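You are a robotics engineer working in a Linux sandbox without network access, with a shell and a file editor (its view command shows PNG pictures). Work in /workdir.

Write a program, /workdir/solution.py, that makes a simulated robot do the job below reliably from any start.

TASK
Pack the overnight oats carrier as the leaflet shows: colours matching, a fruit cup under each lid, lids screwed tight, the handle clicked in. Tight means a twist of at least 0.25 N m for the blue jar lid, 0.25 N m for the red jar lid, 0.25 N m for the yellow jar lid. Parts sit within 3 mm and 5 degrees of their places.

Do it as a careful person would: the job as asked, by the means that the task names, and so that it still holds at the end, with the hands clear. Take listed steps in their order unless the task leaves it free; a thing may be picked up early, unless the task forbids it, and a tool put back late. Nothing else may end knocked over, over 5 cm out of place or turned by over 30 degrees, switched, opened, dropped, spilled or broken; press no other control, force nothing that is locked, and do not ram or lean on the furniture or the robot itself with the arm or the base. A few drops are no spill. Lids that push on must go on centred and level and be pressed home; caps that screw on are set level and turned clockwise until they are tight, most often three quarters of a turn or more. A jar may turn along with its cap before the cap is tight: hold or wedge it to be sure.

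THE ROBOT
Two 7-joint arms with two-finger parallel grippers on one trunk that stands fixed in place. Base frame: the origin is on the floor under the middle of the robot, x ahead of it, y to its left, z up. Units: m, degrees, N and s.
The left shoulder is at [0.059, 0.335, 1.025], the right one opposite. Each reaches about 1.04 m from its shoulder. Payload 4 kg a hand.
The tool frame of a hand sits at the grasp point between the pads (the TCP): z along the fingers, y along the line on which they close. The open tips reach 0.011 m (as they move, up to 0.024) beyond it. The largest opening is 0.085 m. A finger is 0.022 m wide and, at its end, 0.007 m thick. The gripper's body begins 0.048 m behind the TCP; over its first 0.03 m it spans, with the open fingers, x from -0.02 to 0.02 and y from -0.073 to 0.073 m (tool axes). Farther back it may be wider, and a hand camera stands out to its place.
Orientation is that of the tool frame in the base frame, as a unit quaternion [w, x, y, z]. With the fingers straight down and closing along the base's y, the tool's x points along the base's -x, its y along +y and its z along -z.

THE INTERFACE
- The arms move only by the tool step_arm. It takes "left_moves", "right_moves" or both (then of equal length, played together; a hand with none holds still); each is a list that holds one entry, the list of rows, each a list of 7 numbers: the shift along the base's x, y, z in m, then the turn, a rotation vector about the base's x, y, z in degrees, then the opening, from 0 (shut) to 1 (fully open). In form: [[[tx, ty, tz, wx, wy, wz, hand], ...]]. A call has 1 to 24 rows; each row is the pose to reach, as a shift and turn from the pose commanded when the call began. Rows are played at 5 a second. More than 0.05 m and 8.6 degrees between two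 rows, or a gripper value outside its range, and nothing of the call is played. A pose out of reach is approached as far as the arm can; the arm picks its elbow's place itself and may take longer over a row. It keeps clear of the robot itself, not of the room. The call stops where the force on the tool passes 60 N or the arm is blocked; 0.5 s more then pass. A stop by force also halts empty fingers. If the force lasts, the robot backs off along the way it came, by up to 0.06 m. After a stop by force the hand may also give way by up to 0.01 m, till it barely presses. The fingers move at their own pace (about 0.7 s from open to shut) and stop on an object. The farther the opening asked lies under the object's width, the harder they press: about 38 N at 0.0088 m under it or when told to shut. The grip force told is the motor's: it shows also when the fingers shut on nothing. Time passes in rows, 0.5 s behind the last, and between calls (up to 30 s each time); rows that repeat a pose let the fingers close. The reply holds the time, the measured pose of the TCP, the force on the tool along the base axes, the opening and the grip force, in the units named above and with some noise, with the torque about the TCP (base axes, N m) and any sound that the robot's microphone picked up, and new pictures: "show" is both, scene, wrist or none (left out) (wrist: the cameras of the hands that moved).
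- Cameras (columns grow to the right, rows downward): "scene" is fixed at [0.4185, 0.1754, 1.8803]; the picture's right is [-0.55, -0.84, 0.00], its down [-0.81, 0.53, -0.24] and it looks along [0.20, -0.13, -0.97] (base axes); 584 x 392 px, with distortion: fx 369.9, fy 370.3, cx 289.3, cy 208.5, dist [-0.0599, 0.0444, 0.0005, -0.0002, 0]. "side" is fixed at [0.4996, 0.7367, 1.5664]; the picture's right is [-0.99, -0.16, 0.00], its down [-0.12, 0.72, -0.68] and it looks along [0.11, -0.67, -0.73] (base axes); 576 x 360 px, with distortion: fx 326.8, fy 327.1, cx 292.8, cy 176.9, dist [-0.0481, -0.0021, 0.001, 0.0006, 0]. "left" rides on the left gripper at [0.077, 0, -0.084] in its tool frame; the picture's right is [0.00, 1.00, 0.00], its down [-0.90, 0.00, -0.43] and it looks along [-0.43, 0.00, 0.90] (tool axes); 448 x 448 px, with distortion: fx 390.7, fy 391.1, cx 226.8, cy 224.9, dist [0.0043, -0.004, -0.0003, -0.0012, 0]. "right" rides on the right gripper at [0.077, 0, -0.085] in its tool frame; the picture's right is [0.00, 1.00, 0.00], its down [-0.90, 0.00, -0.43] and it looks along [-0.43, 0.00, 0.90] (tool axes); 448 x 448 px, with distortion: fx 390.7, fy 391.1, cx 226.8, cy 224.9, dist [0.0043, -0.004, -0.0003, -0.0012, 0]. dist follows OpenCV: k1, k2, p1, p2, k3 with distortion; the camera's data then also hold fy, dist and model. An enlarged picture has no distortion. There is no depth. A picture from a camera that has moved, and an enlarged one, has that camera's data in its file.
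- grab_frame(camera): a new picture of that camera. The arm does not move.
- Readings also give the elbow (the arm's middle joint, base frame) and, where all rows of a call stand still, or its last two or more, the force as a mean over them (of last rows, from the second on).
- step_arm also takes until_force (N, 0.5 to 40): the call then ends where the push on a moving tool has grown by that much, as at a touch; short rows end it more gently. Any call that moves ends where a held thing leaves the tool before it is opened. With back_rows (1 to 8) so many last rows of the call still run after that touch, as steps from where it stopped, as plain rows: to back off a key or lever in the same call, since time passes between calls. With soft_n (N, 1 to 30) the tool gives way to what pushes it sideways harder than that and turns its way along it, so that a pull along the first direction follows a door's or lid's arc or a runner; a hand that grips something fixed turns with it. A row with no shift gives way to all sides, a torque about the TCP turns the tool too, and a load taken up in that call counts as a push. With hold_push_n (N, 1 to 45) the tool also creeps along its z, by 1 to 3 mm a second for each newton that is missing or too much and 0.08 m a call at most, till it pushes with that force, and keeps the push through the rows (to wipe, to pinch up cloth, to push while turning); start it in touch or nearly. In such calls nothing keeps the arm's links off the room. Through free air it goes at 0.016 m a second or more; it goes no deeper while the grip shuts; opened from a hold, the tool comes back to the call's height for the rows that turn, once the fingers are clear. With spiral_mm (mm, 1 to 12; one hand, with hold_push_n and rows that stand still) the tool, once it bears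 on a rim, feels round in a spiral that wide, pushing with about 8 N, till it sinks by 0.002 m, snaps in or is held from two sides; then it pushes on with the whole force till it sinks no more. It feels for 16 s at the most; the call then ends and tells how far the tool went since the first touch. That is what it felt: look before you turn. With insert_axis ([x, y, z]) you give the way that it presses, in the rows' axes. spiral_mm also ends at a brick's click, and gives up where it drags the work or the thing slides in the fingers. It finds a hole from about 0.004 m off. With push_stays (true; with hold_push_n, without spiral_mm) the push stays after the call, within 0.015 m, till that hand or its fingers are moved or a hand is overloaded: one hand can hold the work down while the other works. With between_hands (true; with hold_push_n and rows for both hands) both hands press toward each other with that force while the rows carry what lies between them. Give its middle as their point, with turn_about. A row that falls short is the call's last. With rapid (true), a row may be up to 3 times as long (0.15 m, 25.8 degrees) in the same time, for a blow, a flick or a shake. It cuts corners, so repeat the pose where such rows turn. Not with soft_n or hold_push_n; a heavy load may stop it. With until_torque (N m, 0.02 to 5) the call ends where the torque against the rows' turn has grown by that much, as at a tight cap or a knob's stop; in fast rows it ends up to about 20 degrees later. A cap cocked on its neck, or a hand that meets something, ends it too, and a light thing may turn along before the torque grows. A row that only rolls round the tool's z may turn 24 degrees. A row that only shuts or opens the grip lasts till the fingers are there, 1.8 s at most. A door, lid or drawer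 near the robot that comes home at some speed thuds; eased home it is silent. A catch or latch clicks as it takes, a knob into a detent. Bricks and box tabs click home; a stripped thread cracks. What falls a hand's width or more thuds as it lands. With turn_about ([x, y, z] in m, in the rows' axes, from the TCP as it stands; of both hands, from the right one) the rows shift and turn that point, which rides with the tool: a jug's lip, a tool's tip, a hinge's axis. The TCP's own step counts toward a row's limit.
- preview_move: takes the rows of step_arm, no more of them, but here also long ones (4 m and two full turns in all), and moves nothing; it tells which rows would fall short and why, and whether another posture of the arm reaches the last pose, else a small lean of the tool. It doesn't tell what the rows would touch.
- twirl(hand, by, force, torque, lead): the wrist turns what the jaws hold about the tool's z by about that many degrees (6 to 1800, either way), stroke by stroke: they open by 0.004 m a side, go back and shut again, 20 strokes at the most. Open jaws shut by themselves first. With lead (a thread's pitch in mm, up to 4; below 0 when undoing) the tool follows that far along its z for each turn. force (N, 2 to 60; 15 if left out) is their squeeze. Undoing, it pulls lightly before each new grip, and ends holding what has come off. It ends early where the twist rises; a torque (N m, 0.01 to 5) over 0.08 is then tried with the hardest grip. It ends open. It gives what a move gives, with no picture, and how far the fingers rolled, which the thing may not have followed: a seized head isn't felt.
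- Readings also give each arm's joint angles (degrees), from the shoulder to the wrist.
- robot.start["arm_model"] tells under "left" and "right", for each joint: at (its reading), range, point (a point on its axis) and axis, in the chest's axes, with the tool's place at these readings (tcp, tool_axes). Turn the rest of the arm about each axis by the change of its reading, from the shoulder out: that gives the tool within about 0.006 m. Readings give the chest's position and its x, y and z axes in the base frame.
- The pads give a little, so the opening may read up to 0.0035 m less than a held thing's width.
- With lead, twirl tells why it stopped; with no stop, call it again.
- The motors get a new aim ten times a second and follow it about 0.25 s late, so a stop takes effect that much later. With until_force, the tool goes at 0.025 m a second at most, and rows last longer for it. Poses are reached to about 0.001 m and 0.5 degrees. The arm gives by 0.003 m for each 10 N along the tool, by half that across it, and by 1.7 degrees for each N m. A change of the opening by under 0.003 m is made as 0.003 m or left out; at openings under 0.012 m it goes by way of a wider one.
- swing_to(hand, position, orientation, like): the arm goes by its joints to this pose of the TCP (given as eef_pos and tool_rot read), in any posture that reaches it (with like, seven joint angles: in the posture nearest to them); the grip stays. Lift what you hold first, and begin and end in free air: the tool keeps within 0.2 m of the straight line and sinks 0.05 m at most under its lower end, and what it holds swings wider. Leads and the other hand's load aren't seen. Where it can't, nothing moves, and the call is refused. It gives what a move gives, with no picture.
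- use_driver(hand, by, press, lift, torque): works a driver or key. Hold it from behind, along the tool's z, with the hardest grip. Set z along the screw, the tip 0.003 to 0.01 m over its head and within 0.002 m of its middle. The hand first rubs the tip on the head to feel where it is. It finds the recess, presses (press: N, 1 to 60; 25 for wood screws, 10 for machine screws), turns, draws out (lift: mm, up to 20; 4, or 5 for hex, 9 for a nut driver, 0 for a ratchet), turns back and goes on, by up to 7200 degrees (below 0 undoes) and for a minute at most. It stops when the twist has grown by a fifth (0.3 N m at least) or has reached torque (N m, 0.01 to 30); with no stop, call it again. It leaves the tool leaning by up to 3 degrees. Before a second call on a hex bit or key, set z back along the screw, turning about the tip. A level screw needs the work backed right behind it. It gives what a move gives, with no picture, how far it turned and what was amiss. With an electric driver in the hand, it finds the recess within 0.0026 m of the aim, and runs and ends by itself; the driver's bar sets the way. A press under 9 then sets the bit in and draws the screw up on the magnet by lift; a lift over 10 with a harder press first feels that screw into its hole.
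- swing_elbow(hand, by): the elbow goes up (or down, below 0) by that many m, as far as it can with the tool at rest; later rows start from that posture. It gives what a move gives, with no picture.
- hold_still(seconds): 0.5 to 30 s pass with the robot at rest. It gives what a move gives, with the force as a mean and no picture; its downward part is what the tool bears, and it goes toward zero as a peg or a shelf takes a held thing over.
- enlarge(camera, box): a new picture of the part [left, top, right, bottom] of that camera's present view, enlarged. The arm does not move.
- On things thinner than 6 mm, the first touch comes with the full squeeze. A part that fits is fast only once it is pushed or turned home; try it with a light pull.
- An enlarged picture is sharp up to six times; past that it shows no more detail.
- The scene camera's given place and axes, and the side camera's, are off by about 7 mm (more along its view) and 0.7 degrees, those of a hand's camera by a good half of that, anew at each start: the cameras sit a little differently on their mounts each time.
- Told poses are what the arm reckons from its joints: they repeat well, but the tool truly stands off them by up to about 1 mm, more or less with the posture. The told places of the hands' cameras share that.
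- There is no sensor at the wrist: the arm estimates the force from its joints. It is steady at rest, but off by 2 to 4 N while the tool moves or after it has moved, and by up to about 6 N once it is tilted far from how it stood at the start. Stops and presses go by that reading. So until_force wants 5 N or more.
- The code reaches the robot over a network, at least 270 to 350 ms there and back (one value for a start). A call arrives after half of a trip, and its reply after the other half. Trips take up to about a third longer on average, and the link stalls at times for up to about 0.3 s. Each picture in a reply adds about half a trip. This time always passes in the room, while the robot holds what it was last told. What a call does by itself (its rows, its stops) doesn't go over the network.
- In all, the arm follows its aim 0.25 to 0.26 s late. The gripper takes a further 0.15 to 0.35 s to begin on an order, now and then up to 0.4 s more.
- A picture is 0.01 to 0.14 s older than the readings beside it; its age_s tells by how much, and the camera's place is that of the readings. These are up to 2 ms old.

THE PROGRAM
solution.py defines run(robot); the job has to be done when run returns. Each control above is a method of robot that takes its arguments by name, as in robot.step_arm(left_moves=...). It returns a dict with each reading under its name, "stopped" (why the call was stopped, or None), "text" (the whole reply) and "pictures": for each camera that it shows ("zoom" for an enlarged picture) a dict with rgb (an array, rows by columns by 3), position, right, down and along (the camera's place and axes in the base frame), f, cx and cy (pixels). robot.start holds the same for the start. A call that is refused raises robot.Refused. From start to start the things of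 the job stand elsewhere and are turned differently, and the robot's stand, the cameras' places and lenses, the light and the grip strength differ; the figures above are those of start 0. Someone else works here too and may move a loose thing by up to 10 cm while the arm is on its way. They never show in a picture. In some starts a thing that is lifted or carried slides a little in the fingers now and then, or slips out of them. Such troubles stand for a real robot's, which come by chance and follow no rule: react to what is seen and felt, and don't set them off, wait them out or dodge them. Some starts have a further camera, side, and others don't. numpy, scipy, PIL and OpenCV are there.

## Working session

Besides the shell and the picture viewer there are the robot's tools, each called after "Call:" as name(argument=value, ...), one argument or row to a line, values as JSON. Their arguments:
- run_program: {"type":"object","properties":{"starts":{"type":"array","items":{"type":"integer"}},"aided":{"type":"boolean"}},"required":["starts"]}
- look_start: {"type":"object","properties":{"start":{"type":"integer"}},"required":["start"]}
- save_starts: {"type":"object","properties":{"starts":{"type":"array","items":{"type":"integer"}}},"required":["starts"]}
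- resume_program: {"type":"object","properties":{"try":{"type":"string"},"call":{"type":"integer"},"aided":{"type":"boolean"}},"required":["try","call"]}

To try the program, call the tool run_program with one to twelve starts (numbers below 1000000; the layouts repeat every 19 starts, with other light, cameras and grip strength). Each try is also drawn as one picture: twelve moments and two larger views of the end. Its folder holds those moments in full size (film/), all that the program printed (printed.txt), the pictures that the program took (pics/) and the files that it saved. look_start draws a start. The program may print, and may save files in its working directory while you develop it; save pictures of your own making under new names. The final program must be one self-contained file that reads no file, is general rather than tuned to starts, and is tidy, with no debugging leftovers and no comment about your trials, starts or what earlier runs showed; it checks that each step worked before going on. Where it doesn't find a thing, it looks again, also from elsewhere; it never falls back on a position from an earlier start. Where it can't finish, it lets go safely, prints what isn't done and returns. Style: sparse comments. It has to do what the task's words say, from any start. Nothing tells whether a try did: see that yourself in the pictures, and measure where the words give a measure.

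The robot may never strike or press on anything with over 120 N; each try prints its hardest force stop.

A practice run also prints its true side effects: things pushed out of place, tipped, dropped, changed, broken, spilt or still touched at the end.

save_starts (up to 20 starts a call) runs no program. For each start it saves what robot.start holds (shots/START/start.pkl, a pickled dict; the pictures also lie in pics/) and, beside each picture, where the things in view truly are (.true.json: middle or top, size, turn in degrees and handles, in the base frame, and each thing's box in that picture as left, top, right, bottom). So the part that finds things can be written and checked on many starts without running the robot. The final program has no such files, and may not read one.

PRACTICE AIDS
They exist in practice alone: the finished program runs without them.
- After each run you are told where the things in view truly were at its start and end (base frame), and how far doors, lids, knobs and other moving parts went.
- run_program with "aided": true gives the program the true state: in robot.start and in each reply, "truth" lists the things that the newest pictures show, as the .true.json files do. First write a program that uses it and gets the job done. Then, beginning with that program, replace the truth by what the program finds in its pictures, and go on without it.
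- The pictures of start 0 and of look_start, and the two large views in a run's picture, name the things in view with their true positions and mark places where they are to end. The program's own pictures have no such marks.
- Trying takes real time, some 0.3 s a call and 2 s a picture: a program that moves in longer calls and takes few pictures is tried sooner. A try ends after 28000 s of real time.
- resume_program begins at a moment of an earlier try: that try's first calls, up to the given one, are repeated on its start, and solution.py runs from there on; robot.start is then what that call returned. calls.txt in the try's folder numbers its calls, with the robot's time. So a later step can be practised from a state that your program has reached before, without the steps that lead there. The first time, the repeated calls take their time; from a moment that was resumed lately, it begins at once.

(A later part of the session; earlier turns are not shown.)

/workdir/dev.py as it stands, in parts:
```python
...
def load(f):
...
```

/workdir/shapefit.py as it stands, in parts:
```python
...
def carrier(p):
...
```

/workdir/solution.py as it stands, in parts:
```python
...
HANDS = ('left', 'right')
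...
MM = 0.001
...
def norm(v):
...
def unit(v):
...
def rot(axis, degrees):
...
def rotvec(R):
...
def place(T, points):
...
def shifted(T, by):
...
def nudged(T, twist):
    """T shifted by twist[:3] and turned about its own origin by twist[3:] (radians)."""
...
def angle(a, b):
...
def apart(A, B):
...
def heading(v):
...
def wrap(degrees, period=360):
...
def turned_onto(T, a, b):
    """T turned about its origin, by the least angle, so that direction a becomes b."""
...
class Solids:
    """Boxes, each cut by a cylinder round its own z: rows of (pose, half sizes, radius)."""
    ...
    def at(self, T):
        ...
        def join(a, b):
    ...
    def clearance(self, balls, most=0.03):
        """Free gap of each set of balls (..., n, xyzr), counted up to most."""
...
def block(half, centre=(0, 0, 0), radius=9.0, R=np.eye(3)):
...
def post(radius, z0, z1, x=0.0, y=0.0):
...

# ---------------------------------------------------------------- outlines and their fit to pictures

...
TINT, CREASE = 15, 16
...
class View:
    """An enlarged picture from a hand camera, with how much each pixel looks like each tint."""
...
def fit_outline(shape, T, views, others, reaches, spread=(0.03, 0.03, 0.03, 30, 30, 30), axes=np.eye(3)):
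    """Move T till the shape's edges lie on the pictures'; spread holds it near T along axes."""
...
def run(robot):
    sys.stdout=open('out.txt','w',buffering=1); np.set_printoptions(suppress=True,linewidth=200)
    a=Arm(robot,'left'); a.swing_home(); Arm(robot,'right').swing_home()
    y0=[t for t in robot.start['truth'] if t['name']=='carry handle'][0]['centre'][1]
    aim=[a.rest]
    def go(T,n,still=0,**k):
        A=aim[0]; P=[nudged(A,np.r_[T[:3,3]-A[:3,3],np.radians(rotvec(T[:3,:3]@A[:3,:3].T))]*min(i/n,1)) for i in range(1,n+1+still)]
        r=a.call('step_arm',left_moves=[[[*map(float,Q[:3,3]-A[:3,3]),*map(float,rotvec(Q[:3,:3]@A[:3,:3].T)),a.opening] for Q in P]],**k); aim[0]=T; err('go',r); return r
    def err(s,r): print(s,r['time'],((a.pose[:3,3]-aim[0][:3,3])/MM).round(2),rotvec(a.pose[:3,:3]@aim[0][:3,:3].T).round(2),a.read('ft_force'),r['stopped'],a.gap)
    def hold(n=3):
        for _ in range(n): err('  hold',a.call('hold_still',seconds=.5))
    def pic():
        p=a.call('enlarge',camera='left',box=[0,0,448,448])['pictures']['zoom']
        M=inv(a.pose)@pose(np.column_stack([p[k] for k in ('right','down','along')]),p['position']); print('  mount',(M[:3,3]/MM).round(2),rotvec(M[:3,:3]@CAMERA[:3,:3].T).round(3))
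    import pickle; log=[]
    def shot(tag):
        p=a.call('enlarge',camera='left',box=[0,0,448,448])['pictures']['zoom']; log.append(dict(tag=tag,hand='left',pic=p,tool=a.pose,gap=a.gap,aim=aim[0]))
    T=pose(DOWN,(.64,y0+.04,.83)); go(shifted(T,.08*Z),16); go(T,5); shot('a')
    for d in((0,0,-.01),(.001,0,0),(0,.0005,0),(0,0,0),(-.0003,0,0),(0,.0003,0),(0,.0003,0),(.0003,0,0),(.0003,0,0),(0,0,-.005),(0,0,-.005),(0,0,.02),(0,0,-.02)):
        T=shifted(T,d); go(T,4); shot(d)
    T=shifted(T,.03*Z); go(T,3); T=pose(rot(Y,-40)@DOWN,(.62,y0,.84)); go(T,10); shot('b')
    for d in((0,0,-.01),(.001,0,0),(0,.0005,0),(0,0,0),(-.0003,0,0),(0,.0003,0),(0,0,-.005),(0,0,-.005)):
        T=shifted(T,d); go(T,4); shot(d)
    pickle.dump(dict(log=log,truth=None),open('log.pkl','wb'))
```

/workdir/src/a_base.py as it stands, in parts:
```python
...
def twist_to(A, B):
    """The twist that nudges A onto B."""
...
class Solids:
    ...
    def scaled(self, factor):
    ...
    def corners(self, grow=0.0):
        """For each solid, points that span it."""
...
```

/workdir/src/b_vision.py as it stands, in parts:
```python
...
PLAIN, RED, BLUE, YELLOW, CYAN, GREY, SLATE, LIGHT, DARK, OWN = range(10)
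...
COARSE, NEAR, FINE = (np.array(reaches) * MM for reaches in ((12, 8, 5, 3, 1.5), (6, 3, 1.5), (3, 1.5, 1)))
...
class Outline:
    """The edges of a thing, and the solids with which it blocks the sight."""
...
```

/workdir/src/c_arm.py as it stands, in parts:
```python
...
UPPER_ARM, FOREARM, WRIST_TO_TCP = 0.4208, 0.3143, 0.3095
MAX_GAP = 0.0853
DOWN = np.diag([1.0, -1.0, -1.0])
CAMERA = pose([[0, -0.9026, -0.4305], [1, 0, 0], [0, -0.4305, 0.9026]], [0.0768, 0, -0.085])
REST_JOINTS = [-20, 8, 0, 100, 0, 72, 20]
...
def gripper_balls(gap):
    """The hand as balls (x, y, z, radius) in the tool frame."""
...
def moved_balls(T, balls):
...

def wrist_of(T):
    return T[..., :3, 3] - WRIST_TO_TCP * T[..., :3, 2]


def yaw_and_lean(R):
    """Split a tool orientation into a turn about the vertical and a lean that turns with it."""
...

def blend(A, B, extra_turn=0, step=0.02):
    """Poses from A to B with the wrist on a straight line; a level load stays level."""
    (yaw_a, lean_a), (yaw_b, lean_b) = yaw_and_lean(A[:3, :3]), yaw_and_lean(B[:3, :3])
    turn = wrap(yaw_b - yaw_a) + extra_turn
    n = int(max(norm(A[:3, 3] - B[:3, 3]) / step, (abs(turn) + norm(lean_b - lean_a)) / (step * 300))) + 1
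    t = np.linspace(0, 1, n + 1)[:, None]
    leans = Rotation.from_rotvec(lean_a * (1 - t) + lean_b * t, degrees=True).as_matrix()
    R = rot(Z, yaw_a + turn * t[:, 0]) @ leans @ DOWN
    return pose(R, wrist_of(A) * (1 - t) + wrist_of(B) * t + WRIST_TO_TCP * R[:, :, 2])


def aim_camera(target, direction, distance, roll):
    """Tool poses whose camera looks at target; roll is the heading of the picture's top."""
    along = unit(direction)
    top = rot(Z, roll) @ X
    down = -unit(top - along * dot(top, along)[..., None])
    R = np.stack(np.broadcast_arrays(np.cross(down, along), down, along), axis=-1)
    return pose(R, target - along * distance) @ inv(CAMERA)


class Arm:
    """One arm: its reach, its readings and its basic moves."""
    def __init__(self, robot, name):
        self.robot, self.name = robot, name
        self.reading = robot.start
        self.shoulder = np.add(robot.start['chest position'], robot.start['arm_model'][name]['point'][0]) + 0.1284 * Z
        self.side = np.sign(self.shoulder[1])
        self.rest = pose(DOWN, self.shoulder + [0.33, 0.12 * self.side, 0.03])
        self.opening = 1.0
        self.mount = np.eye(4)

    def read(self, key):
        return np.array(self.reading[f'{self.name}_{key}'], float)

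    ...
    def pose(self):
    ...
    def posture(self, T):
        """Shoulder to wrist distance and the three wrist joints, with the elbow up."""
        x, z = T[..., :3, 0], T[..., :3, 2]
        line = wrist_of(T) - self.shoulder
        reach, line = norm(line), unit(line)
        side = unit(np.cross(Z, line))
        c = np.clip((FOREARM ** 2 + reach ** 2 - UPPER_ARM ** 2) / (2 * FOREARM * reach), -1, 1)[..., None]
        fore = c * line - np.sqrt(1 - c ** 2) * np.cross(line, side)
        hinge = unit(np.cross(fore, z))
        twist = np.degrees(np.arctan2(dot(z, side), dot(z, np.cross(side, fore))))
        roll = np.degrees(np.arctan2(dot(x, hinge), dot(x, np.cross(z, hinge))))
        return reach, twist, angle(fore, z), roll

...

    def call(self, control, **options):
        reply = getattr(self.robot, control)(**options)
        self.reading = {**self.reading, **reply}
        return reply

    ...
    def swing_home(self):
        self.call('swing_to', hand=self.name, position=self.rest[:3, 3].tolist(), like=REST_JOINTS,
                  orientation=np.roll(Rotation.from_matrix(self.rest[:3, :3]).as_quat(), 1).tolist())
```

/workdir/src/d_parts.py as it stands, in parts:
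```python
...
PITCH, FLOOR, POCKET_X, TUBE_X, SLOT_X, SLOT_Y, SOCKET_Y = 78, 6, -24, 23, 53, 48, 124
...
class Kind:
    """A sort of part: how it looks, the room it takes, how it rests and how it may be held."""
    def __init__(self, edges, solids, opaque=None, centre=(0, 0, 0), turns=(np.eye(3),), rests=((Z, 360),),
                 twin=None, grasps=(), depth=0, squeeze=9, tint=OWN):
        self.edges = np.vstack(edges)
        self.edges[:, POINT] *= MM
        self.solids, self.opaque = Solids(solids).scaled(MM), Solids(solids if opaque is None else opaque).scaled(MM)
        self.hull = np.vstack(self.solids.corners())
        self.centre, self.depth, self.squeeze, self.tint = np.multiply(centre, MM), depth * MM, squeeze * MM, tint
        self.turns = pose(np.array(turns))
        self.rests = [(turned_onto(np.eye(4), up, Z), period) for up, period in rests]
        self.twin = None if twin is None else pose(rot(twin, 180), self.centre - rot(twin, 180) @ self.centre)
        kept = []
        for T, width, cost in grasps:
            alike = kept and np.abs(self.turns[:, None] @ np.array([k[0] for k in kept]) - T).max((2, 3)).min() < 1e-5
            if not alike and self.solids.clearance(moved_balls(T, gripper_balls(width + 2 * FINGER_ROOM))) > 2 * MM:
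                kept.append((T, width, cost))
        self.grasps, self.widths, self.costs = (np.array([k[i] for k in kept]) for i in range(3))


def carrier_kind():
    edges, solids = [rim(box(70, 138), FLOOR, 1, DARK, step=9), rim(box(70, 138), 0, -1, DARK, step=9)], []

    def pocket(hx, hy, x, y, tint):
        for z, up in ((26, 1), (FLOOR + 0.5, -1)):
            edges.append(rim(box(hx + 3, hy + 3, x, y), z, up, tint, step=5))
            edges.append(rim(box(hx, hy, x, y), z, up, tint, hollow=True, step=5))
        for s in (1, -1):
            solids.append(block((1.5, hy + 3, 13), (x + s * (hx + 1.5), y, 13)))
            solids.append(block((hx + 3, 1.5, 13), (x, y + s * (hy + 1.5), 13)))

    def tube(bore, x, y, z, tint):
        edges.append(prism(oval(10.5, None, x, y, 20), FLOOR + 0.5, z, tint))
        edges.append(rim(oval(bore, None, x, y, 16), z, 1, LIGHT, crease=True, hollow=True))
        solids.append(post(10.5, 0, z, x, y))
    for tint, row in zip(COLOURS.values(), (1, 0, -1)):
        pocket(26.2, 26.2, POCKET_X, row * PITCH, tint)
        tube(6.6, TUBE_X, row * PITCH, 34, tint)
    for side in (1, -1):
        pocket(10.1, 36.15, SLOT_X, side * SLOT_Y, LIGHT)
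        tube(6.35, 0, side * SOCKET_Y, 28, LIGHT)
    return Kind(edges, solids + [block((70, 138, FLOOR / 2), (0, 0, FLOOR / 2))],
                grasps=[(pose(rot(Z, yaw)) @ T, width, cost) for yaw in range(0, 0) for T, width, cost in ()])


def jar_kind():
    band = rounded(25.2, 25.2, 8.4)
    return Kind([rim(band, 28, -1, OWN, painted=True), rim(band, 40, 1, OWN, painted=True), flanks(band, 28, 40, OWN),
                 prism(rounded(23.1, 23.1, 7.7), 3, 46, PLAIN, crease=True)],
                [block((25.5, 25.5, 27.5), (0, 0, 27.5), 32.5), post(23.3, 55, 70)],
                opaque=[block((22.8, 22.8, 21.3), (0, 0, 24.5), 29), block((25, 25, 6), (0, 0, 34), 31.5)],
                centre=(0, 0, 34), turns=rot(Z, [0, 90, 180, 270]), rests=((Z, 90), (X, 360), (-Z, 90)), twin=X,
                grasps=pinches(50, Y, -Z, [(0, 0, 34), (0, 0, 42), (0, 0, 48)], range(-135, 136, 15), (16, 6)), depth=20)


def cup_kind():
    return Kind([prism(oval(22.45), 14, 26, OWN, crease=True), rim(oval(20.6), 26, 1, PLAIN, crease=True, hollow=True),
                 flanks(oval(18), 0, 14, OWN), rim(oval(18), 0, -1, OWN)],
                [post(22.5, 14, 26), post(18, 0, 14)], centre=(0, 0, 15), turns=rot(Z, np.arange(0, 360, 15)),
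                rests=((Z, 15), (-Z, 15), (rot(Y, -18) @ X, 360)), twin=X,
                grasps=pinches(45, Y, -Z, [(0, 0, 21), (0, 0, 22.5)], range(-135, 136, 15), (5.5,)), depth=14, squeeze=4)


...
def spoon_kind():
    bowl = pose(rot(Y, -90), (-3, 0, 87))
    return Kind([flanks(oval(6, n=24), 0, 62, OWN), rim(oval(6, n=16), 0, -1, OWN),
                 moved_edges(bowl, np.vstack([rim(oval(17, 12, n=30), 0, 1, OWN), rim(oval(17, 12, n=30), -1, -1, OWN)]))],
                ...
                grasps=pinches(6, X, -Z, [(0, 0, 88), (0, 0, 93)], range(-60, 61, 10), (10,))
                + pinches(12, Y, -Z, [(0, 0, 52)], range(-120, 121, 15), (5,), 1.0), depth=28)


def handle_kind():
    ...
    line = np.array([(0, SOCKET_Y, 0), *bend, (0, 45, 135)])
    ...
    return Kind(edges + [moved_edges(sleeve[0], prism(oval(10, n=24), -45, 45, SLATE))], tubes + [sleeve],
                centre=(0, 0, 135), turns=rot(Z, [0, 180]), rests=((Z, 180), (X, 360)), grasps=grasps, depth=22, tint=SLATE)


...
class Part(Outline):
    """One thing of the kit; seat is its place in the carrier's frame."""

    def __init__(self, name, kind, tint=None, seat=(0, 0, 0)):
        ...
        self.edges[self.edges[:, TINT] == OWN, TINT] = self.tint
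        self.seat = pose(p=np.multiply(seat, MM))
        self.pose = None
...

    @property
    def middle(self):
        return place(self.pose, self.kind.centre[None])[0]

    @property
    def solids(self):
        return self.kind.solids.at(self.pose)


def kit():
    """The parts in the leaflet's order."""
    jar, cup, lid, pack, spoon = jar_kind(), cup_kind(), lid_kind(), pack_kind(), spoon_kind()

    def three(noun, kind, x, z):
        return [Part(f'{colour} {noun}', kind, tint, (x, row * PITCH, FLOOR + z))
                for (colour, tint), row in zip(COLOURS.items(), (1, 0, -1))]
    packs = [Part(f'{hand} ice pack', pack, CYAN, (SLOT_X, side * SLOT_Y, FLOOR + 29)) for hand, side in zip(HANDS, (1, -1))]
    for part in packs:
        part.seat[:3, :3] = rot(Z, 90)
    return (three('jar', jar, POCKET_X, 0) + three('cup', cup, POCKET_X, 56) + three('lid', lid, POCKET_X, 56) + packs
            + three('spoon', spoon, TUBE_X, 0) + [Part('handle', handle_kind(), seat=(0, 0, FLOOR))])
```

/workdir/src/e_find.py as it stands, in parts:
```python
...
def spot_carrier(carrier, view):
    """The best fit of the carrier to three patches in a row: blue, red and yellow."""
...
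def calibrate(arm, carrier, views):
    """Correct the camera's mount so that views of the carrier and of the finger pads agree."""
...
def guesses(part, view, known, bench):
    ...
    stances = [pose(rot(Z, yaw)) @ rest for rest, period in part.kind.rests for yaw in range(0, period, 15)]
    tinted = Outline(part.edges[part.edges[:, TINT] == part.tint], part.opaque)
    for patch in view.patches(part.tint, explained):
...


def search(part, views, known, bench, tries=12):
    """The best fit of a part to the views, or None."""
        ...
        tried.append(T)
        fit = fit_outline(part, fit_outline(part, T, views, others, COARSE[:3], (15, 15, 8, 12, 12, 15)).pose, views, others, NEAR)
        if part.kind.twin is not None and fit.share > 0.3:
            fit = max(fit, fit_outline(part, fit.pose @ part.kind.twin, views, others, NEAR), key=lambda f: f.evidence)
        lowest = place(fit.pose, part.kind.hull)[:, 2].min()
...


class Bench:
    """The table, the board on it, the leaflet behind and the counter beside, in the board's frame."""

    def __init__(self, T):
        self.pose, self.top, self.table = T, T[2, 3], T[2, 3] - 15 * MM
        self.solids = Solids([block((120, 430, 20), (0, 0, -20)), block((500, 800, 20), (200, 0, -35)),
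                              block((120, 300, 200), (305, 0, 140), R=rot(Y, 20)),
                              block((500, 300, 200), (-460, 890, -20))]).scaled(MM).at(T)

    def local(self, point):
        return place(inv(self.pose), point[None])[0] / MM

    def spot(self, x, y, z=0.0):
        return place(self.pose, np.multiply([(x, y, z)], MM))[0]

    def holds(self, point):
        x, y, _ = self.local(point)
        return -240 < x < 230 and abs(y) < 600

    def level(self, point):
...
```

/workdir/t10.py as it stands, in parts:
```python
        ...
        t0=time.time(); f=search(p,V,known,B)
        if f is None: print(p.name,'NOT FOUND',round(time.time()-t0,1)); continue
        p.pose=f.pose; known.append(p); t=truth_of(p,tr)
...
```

View /workdir/v/a.png

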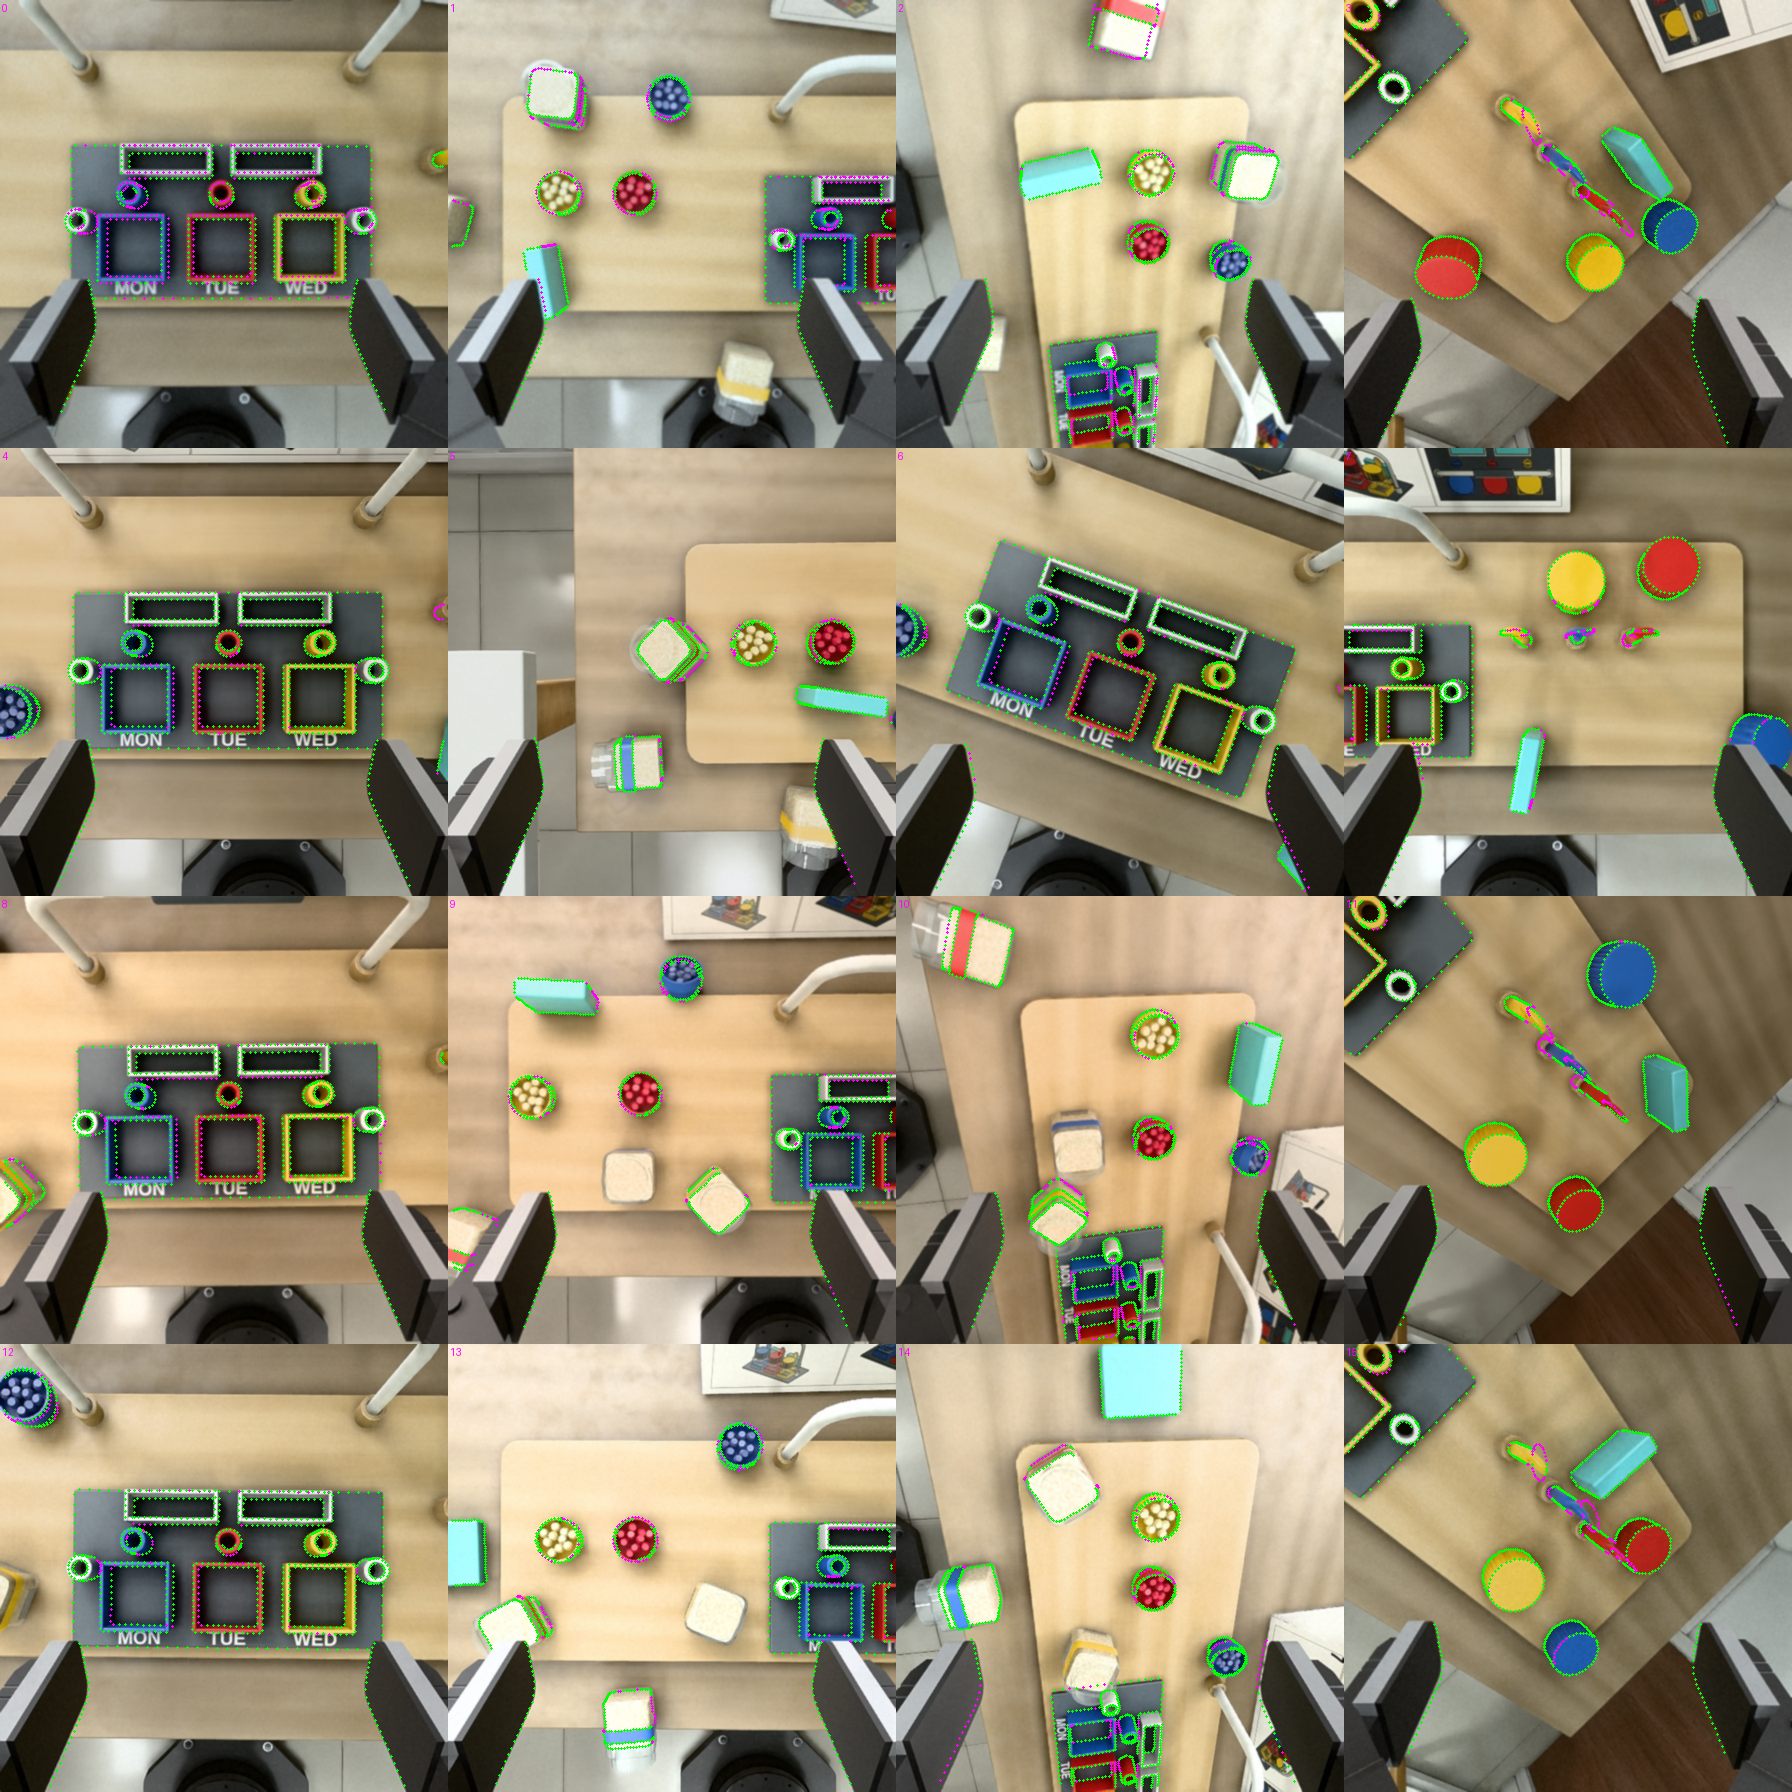

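```bash
cd /workdir && python3 - <<'E'
s=open('src/c_arm.py').read()
i=s.index("def blend(");j=s.index("def aim_camera")
s=s[:i]+'''def blend(A, B, extra_turn=0, pivot=0.0, step=0.02):
    """Poses from A to B; the point pivot behind the TCP goes straight, and a level load stays level."""
    (yaw_a, lean_a), (yaw_b, lean_b) = yaw_and_lean(A[:3, :3]), yaw_and_lean(B[:3, :3])
    turn = wrap(yaw_b - yaw_a) + extra_turn
    n = int(max(norm(A[:3, 3] - B[:3, 3]) / step, (abs(turn) + norm(lean_b - lean_a)) / (step * 300))) + 1
    t = np.linspace(0, 1, n + 1)[:, None]
    leans = Rotation.from_rotvec(lean_a * (1 - t) + lean_b * t, degrees=True).as_matrix()
    R = rot(Z, yaw_a + turn * t[:, 0]) @ leans @ DOWN
    return backed(pose(R, backed(A, pivot)[:3, 3] * (1 - t) + backed(B, pivot)[:3, 3] * t), -pivot)


'''+s[j:]
s=s.replace('''def wrist_of(T):
    return T[..., :3, 3] - WRIST_TO_TCP * T[..., :3, 2]
''','''def backed(T, by):
    return shifted(T, -by * T[..., :3, 2])
''')
s=s.replace("line = wrist_of(T) - self.shoulder","line = backed(T, WRIST_TO_TCP)[..., :3, 3] - self.shoulder")
s=s.replace("CAMERA = pose([[0, -0.9026, -0.4305], [1, 0, 0], [0, -0.4305, 0.9026]], [0.0768, 0, -0.085])","CAMERA = pose(rot(Y, -25.5) @ rot(Z, 90), [0.077, 0, -0.085])")
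s=s.replace('''        self.mount = np.eye(4)
''','''        self.mount = np.eye(4)
        self.load = self.hold = None
        self.aim, self.trust = self.pose, 0
''')
i=s.index("    def call(")
s=s[:i]+'''    @property
    def solids(self):
        return Solids([block((25, 70, 50), (0, 0, -30)), block((85, 55, 45), (20, 0, -120)),
                       post(58, -370, -160)]).scaled(MM).at(self.pose)

    def call(self, control, **options):
        reply = getattr(self.robot, control)(**options)
        self.reading = {**self.reading, **reply}
        trace(self, control, options, reply)  #DBG
        return reply

    def snap(self):
        width = self.robot.start['pictures'][self.name]['rgb'].shape[1::-1]
        view = View(self.call('enlarge', camera=self.name, box=[0, 0, *width])['pictures']['zoom'], self)
        keep(view, self)  #DBG
        return view

    def resync(self):
        self.aim, self.trust = self.pose, 0

    def play(self, poses, **options):
        """One step_arm call through the poses; tells why it stopped, if it did."""
        twists = [twist_to(self.aim, T) for T in poses]
        rows = [[*twist[:3].tolist(), *np.degrees(twist[3:]).tolist(), self.opening] for twist in twists]
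        stopped = self.call('step_arm', **{f'{self.name}_moves': [rows]}, **options)['stopped']
        self.aim = poses[-1]
        off = apart(self.aim, self.pose)[0]
        if stopped or off > 4 * MM or 'hold_push_n' in options:
            self.resync()
        elif not options:
            # Rows count from the commanded pose, which isn't told: average the free moves' ends.
            self.trust = min(self.trust + 1, 6)
            self.aim = nudged(self.aim, twist_to(self.aim, self.pose) / self.trust)
        return stopped or ('fell short' if off > 0.015 else None)

    def follow(self, path, speed=0.04, **options):
        """Run along a path, easing in and out; speed is in m a row."""
        path = np.concatenate([self.aim[None], path])
        twists = np.array([twist_to(A, B) for A, B in zip(path, path[1:])])
        way = np.r_[0, np.cumsum(np.maximum(norm(twists[:, :3]) / speed, np.degrees(norm(twists[:, 3:])) / 7.5) + 1e-6)]
        steps = np.ones(int(way[-1] + 1.6))
        steps[[0, -1]] = 0.7 if len(steps) > 2 else 1
        marks = np.interp(np.cumsum(steps) / steps.sum() * way[-1], way, np.arange(len(way)))
        poses = [nudged(path[i], twists[i] * (u - i)) for u in marks for i in [min(int(u), len(twists) - 1)]]
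        for chunk in np.array_split(poses, (len(poses) + 22) // 23):
            first = np.degrees(norm(twist_to(self.aim, chunk[0])[3:])) > 8.3 or apart(self.aim, chunk[0])[0] > 0.048
            lead_in = [nudged(self.aim, twist_to(self.aim, chunk[0]) / 2)] * int(first)
            stopped = self.play([*lead_in, *chunk], **options)
            if stopped:
                return stopped
        return None

    def line(self, T, speed=0.02, **options):
        return self.follow(T[None], speed, **options)

    def set_gap(self, gap):
        self.opening = float(np.clip(gap / MAX_GAP, 0, 1))

    def grip(self, gap):
        self.set_gap(gap)
        self.play([self.aim] * 2)

    def swing_home(self):
        self.call('swing_to', hand=self.name, position=self.rest[:3, 3].tolist(), like=REST_JOINTS,
                  orientation=np.roll(Rotation.from_matrix(self.rest[:3, :3]).as_quat(), 1).tolist())
        self.resync()


'''
open('src/c_arm.py','w').write(s)

s=open('src/d_parts.py').read()
s=s.replace("twin=None, grasps=(), depth=0, squeeze=9, tint=OWN):","twin=None, grasps=(), depth=0, squeeze=9, tint=OWN, holders=()):")
s=s.replace("        self.turns = pose(np.array(turns))\n","        self.turns, self.holders = pose(np.array(turns)), Solids(holders).scaled(MM)\n")
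s=s.replace("""    return Kind(edges, solids + [block((70, 138, FLOOR / 2), (0, 0, FLOOR / 2))],
                grasps=[(pose(rot(Z, yaw)) @ T, width, cost) for yaw in range(0, 0) for T, width, cost in ()])""","""    return Kind(edges, solids + [block((70, 138, FLOOR / 2), (0, 0, FLOOR / 2))])""")
s=s.replace("(5,), 1.0), depth=28)","(5,), 1.0),\n                depth=28, holders=[post(11, 0, 20)])")
s=s.replace("grasps=grasps, depth=22, tint=SLATE)","grasps=grasps, depth=22, tint=SLATE,\n                holders=[post(11, 0, 20, 0, side * SOCKET_Y) for side in (1, -1)])")
s=s.replace("""        self.seat = pose(p=""","""        self.standing = Outline(self.edges[self.edges[:, 2] > 22 * MM], self.opaque) if kind.holders.rows else self
        self.seat = pose(p=""")
open('src/d_parts.py','w').write(s)
s=open('src/e_find.py').read()
s=s.replace("tinted = Outline(part.edges[part.edges[:, TINT] == part.tint], part.opaque)","tinted = Outline(part.standing.edges[part.standing.edges[:, TINT] == part.tint], part.opaque)")
s=s.replace("fit = fit_outline(part, fit_outline(part, T, views, others, COARSE[:3], (15, 15, 8, 12, 12, 15)).pose, views, others, NEAR)","T = fit_outline(part.standing, T, views, others, COARSE[:3], (15, 15, 8, 12, 12, 15)).pose\n        fit = fit_outline(part.standing, T, views, others, NEAR)")
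s=s.replace("fit = max(fit, fit_outline(part, fit.pose @ part.kind.twin, views, others, NEAR), key=lambda f: f.evidence)","twin = fit_outline(part.standing, fit.pose @ part.kind.twin, views, others, NEAR)\n            fit = max(fit, twin, key=lambda f: f.evidence)")
open('src/e_find.py','w').write(s)
E
cat > src/f_cell.py <<'E'
# ---------------------------------------------------------------- moving and looking

class Trouble(Exception):
    """A step did not go as expected."""


class Cell:
    """Both arms and all that is known of the things before them."""

    def __init__(self, robot):
        self.arms = [Arm(robot, hand) for hand in HANDS]
        self.carrier, self.parts = Part('carrier', carrier_kind()), kit()
        self.bench = None

    def other(self, arm):
        return self.arms[arm is self.arms[0]]

    def nearer(self, point):
        return sorted(self.arms, key=lambda arm: norm(arm.shoulder - point))

    def known(self, *without):
        return [thing for thing in [self.carrier, *self.parts] if thing.pose is not None and thing not in without]

    def obstacles(self, *without):
        return sum((thing.solids for thing in self.known(*without)), self.bench.solids if self.bench else Solids([]))

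    def screens(self, *without):
        return sum((thing.opaque.at(thing.pose) for thing in self.known(*without)), Solids([]))

    def route(self, arm, start, target, gap, load=None, hold=None):
        """A free path between two tool poses, or None."""
        balls = gripper_balls(gap)
        if load:
            balls = np.vstack([balls, moved_balls(hold, load.kind.balls)])
        obstacles = self.obstacles(load) + self.other(arm).solids
        ends = obstacles.clearance(moved_balls(np.array([start, target]), balls))
        limit = max(1.1, arm.strain(np.array([start, target])).max() + 0.05)
        for rise, pivot, turn in itertools.product((0, 0.03, 0.06, 0.1, 0.15, 0.2), (0, 0.15, WRIST_TO_TCP), (0, 360, -360)):
            height = min(start[2, 3], target[2, 3]) + rise
            A, B = (shifted(T, Z * max(height - T[2, 3], rise / 4)) for T in (start, target))
            A2, B2 = (shifted(T, unit(arm.shoulder - T[:3, 3]) * [1, 1, 0] * 0.085 * max(arm.strain(T) - 0.95, 0))
                      for T in (A, B))
            legs = blend(start, A2, step=0.01), blend(A2, B2, turn, pivot), blend(B2, target, step=0.01)
            if max(arm.strain(leg).max() for leg in legs) < limit and all(
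                    obstacles.clearance(moved_balls(leg, balls)).min() > min(end - MM, 0.018)
                    for leg, end in zip(legs, (ends[0], 1, ends[1]))):
                return np.concatenate(legs)
        return None

    def travel(self, arm, target):
        gap = arm.gap if arm.load else max(arm.gap, arm.opening * MAX_GAP)
        path = self.route(arm, arm.aim, target, gap, arm.load, arm.hold)
        if path is None:
            first = self.route(arm, arm.aim, arm.rest, gap, arm.load, arm.hold)
            second = self.route(arm, arm.rest, target, gap, arm.load, arm.hold)
            if first is None or second is None:
                raise Trouble('no free way')
            path = np.concatenate([first, second])
        stopped = arm.follow(path, 0.03 if arm.load else 0.04)
        if stopped:
            raise Trouble(f'the {arm.name} arm was stopped: {stopped}')

    def park(self, arm):
        if apart(arm.aim, arm.rest)[0] > 0.02:
            self.travel(arm, arm.rest)
        if arm.read('joint angles')[5] < 0:
            arm.swing_home()

    def look(self, arm, target, tilt, azimuth, distance, unlike=()):
        """A view of target from about the given direction, or None if there is no such place."""
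        turns, rolls = (grid.ravel() for grid in np.meshgrid(np.arange(-180, 180, 20), np.arange(-180, 180, 15)))
        directions = rot(Z, azimuth + turns) @ rot(Y, -tilt) @ -Z
        poses = aim_camera(target, directions, distance, rolls)
        strain = arm.strain(poses)
        cost = np.abs(turns) * tilt / 1500 + strain ** 2 + norm(rotvec(poses[:, :3, :3] @ arm.aim[:3, :3].T)) / 200
        for view in unlike:
            cost += 5 * (angle(directions, target - view.eye) < 0.8 * tilt)
        order = [i for i in np.argsort(cost) if strain[i] < 0.95]
        obstacles, balls = self.obstacles() + self.other(arm).solids, gripper_balls(MAX_GAP)
        free = (poses[i] for i in order if obstacles.clearance(moved_balls(poses[i], balls)) > 0.022)
        for T in itertools.islice(free, 4):
            if self.route(arm, arm.aim, T, MAX_GAP) is not None:
                arm.set_gap(MAX_GAP)
                self.travel(arm, T)
                return arm.snap()
        return None

    def set_up(self):
        """Find the carrier and calibrate both cameras on it."""
        for arm in self.arms:
            arm.swing_home()
        for arm, ahead, aside in itertools.product(self.arms, (0.6, 0.5, 0.7), (0.1, -0.1, 0.3)):
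            self.park(self.other(arm))
            view = self.look(arm, np.array([ahead, aside * arm.side, arm.shoulder[2] - 0.25]), 10, 0, 0.42)
            fit = view and spot_carrier(self.carrier, view)
            if fit:
                break
        else:
            raise Trouble('the carrier was not found')
        self.carrier.pose = turned_onto(fit.pose, fit.pose[:3, 2], Z)
        self.bench = Bench(self.carrier.pose)
        self.bench.unseen = True
        views = []
        for arm in (arm, self.other(arm)):
            self.park(self.other(arm))
            mine = []
            for tilt, azimuth in ((0, 0), (25, -80), (30, 0), (25, 80), (15, 150), (35, -40), (35, 40)):
                view = self.look(arm, self.carrier.middle, tilt, azimuth, 0.33, mine)
                mine += [view] if view else []
                if len(mine) >= 4 and calibrate(arm, self.carrier, mine):
                    break
            else:
                raise Trouble(f'the {arm.name} camera could not be calibrated')
            self.bench = Bench(self.carrier.pose)
            log('mount', arm.name, arm.mount[:3, 3] / MM, rotvec(arm.mount[:3, :3]), self.carrier.pose[:3, 3] / MM)  #DBG
            views += mine + self.sweep(arm, 0)
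        return views

    def sweep(self, arm, variant):
        """Views of the arm's half of the table."""
        self.park(self.other(arm))
        views = []
        for x, y, tilt, azimuth in ((120, 40, 15, 0), (70, 250, 35, 50), (50, 420, 35, 0), (-110, 440, 35, 90),
                                    (-110, 240, 35, -90), (-20, 340, 20, -120)):
            target = self.bench.spot(x - 25 * variant, (y + 30 * variant) * arm.side, 20 + 60 * (y < 100))
            views.append(self.look(arm, target, tilt, (azimuth + 70 * variant) * arm.side, 0.38 - 0.03 * variant))
        return [view for view in views if view]

    def locate(self, parts, views):
        """Search the views for the parts, the largest patches of colour first."""
        for part in parts:
            part.pose = None
        for part in sorted(parts, key=lambda part: part.kind.rank):
            fit = search(part, views, self.known(), self.bench)
            part.pose = fit and fit.pose
            report('locate', part, fit)  #DBG


E
cat > src/y_debug.py <<'E'
import sys, time, pickle
np.set_printoptions(suppress=True, linewidth=220, precision=2)
DBG = dict(n=0, views=[], truth={}, t0=time.time(), sim=0, last=None)
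OUT_FILE = open('out.txt', 'w', buffering=1)
def log(*a):
    print(f"[{DBG['n']} {DBG['sim']:.0f}s {time.time() - DBG['t0']:.0f}]", *[np.round(x, 2) if isinstance(x, (np.ndarray, float)) else x for x in a], file=OUT_FILE)
def trace(arm, control, options, reply):
    DBG['n'] += 1; DBG['sim'] = reply.get('time', DBG['sim']); DBG['last'] = reply
    for t in reply.get('truth') or []:
        k = t['name'] + (('L' if t['centre'][1] > DBG['truth'].get('carry handle', t)['centre'][1] else 'R') if 'ice' in t['name'] else '')
        DBG['truth'][k] = t
    if control == 'enlarge': DBG['pic'] = reply['pictures']['zoom']
    extra = [l for l in reply.get('text', '').split('\n') if not l.startswith(('left_', 'right_', 'time', 'chest', 'left joints', 'right joints', 'truth'))]
    if control not in ('enlarge', 'swing_to') and (reply.get('stopped') or extra or set(options) - {'left_moves', 'right_moves'}):
        log('   ', control, arm.name, {k: v for k, v in options.items() if 'moves' not in k}, 'F', arm.read('ft_force'), 'T', arm.read('ft_torque'), 'gap', arm.gap / MM, reply.get('stopped'), ' | '.join(extra)[:400])
def keep(view, arm):
    view.index = len(DBG['views'])
    DBG['views'].append(dict(tag='', hand=arm.name, pic=DBG['pic'], tool=view.tool, gap=view.gap, mount=arm.mount, call=DBG['n'], fits=[], truth=DBG['last'].get('truth')))
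def report(what, part, fit, view=None):
    if not fit: return log(what, part.name, 'NOT FOUND')
    if view is not None: DBG['views'][view.index]['fits'].append((what, part.name, fit.pose))
    h = part.kind.hull; c = place(fit.pose, ((h.min(0) + h.max(0)) / 2)[None])[0]
    w = part.name.split(); key = {'jar': 'oats', 'pack': 'ice'}.get(w[-1], w[-1]); pre = {'blue': 'blue', 'red': 'rasp', 'yellow': 'banana'}[w[0]] if key == 'cup' else '' if key in ('ice', 'handle', 'carrier') else w[0]
    L = [t for t in DBG['truth'].values() if key in t['name'] and t['name'].startswith(pre)]
    t = min(L, key=lambda t: norm(t['centre'] - c)) if L else None
    log(what, part.name, f'v{view.index}' if view is not None else '', f'share {fit.share:.2f} n {fit.found:.0f} w {fit.witnesses}', (c / MM).round(1), 'tilt', angle(fit.pose[:3, 2], Z).round(1), 'yaw', heading(fit.pose[:3, 0]).round(1), *(('err', ((c - t['centre']) / MM).round(1), t['tilt']) if t else ()))
def dump(robot):
    pickle.dump(dict(log=DBG['views'], truth=robot.start.get('truth')), open('log.pkl', 'wb'))


E
cat > src/z_run.py <<'E'
def run(robot):
    trace(None, 'swing_to', {}, robot.start); DBG['n'] = 0
    try:
        cell = Cell(robot)
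        views = cell.set_up()
        cell.locate(cell.parts, views)
    finally:
        dump(robot)
E
cat > build.py <<'E'
import glob,sys
final='final' in sys.argv
out=''
for f in sorted(glob.glob('src/*.py')):
    if final and 'debug' in f: continue
    out+=''.join(l for l in open(f) if not(final and '#DBG' in l))
open('solution.py','w').write(out.rstrip()+'\n'); compile(out,'solution.py','exec'); print(len(out.splitlines()),'lines')
E
python3 - <<'E'
s=open('src/e_find.py').read()
i=s.index("class Bench")
s=s[:i]+'''class Bench:
    """The board under the carrier, the table, the leaflet behind and the counter beside."""

    def __init__(self, carrier_pose):
        self.pose = carrier_pose @ pose(p=39 * MM * X)
        self.top, self.table = self.pose[2, 3], self.pose[2, 3] - 15 * MM
        self.furniture = Solids([block((120, 430, 20), (0, 0, -20)), block((500, 800, 20), (200, 0, -35)),
                                 block((60, 300, 200), (285, 0, 150), R=rot(Y, 20)),
                                 block((500, 300, 200), (-460, 890, -20))]).scaled(MM).at(self.pose)
        self.unseen = Solids([block((200, 560, 35), (-10, 0, 35)), block((20, 140, 75), (100, 0, 75)),
                              block((20, 90, 55), (15, -250, 55))]).scaled(MM).at(self.pose)

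    @property
    def solids(self):
        return self.furniture + self.unseen

'''+s[s.index("    def local(self, point)"):]
open('src/e_find.py','w').write(s)
s=open('src/f_cell.py').read()
s=s.replace("        self.bench.unseen = True\n","")
open('src/f_cell.py','w').write(s)
s=open('src/d_parts.py').read()
s=s.replace("tint=OWN, holders=()):","tint=OWN, holders=(), rank=0):")
s=s.replace("        self.hull = np.vstack(self.solids.corners())\n","        self.hull, self.rank = np.unique(np.vstack(self.solids.corners()).round(5), axis=0), rank\n        self.balls = np.c_[self.hull, np.zeros(len(self.hull))]\n")
s=s.replace("(16, 6)), depth=20)","(16, 6)), depth=20, rank=2)").replace("depth=14, squeeze=4)","depth=14, squeeze=4, rank=1)").replace("holders=[post(11, 0, 20)])","holders=[post(11, 0, 20)], rank=3)").replace("for side in (1, -1)])\n\n\ndef pad","for side in (1, -1)], rank=4)\n\n\ndef pad")
open('src/d_parts.py','w').write(s)
E
python3 build.py && cat > fake.py <<'E'
"dry run of the planning without pictures"
import pickle,numpy as np,time
exec(open('solution.py').read())
class R:
    start=pickle.load(open('shots/0/start.pkl','rb'))
c=Cell(R); a,b=c.arms
for y0 in(-.05,.1):
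  for x in c.arms:
    x.reading=dict(x.reading); x.aim=x.rest; x.reading[x.name+'_eef_pos']=x.rest[:3,3]; x.reading[x.name+'_tool_rot']=[0,1,0,0]
    def follow(p,s,x=x): x.aim=p[-1]; print(x.name,len(p),p[-1][:3,3],np.array(x.posture(p[-1])))
    x.follow=follow; x.snap=lambda:None
  c.carrier.pose=pose(p=(.661,y0,.754)); c.bench=Bench(c.carrier.pose); t=time.time()
  for x in c.arms: c.sweep(x,0); x.aim=x.rest
  print(time.time()-t)
E
python3 fake.py
```

```text
1063 lines
left 34 [ 0.72 -0.01  1.09] [ 0.64 29.1  52.82 48.08]
left 13 [0.64 0.08 0.98] [ 0.54 68.31 61.08 91.62]
left 32 [0.6  0.39 1.  ] [  0.44  35.55  27.26 124.43]
left 24 [0.57 0.21 0.98] [  0.58  50.89  89.28 106.18]
left 19 [0.57 0.32 1.01] [  0.52 -18.32  56.83  42.34]
left 13 [0.7  0.36 1.04] [ 0.65 -5.95 75.18 24.72]
right 30 [ 0.72 -0.09  1.09] [  0.6  -26.02  43.46 -41.27]
right 13 [ 0.64 -0.17  0.98] [   0.51  -72.59   61.95 -109.75]
right 31 [ 0.61 -0.49  1.  ] [   0.49  -14.15   32.82 -104.31]
right 23 [ 0.58 -0.31  0.98] [   0.57  -53.32   87.94 -119.28]
right 18 [ 0.58 -0.42  1.01] [  0.58  13.06  70.93 -53.45]
right 15 [ 0.7  -0.46  1.04] [  0.67   7.8   78.88 -15.17]
0.08990192413330078
left 28 [0.72 0.14 1.09] [ 0.58 22.98 39.65 35.62]
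left 16 [0.65 0.21 0.98] [  0.52  70.1   67.03 122.35]
left 27 [0.6  0.49 1.  ] [  0.46  44.6   33.67 139.32]
left 23 [0.58 0.36 0.98] [  0.54  56.16  83.17 119.67]
left 18 [0.58 0.47 1.01] [  0.59 -13.23  73.6   48.56]
left 13 [0.67 0.51 1.04] [ 0.65 -6.83 71.97 25.08]
right 36 [0.72 0.05 1.09] [  0.65 -22.05  49.9  -29.28]
right 13 [ 0.64 -0.04  0.99] [  0.53 -62.84  49.53 -58.86]
right 24 [ 0.6 -0.3  1. ] [  0.44  38.38  29.62 130.55]
right 14 [ 0.58 -0.21  1.01] [  0.59 -13.18  72.47  50.46]
right 21 [ 0.57 -0.32  0.98] [  0.51  58.2   76.52 108.2 ]
right 14 [ 0.7  -0.34  1.03] [ 0.65 32.37 77.72 46.8 ]
0.12060928344726562
```

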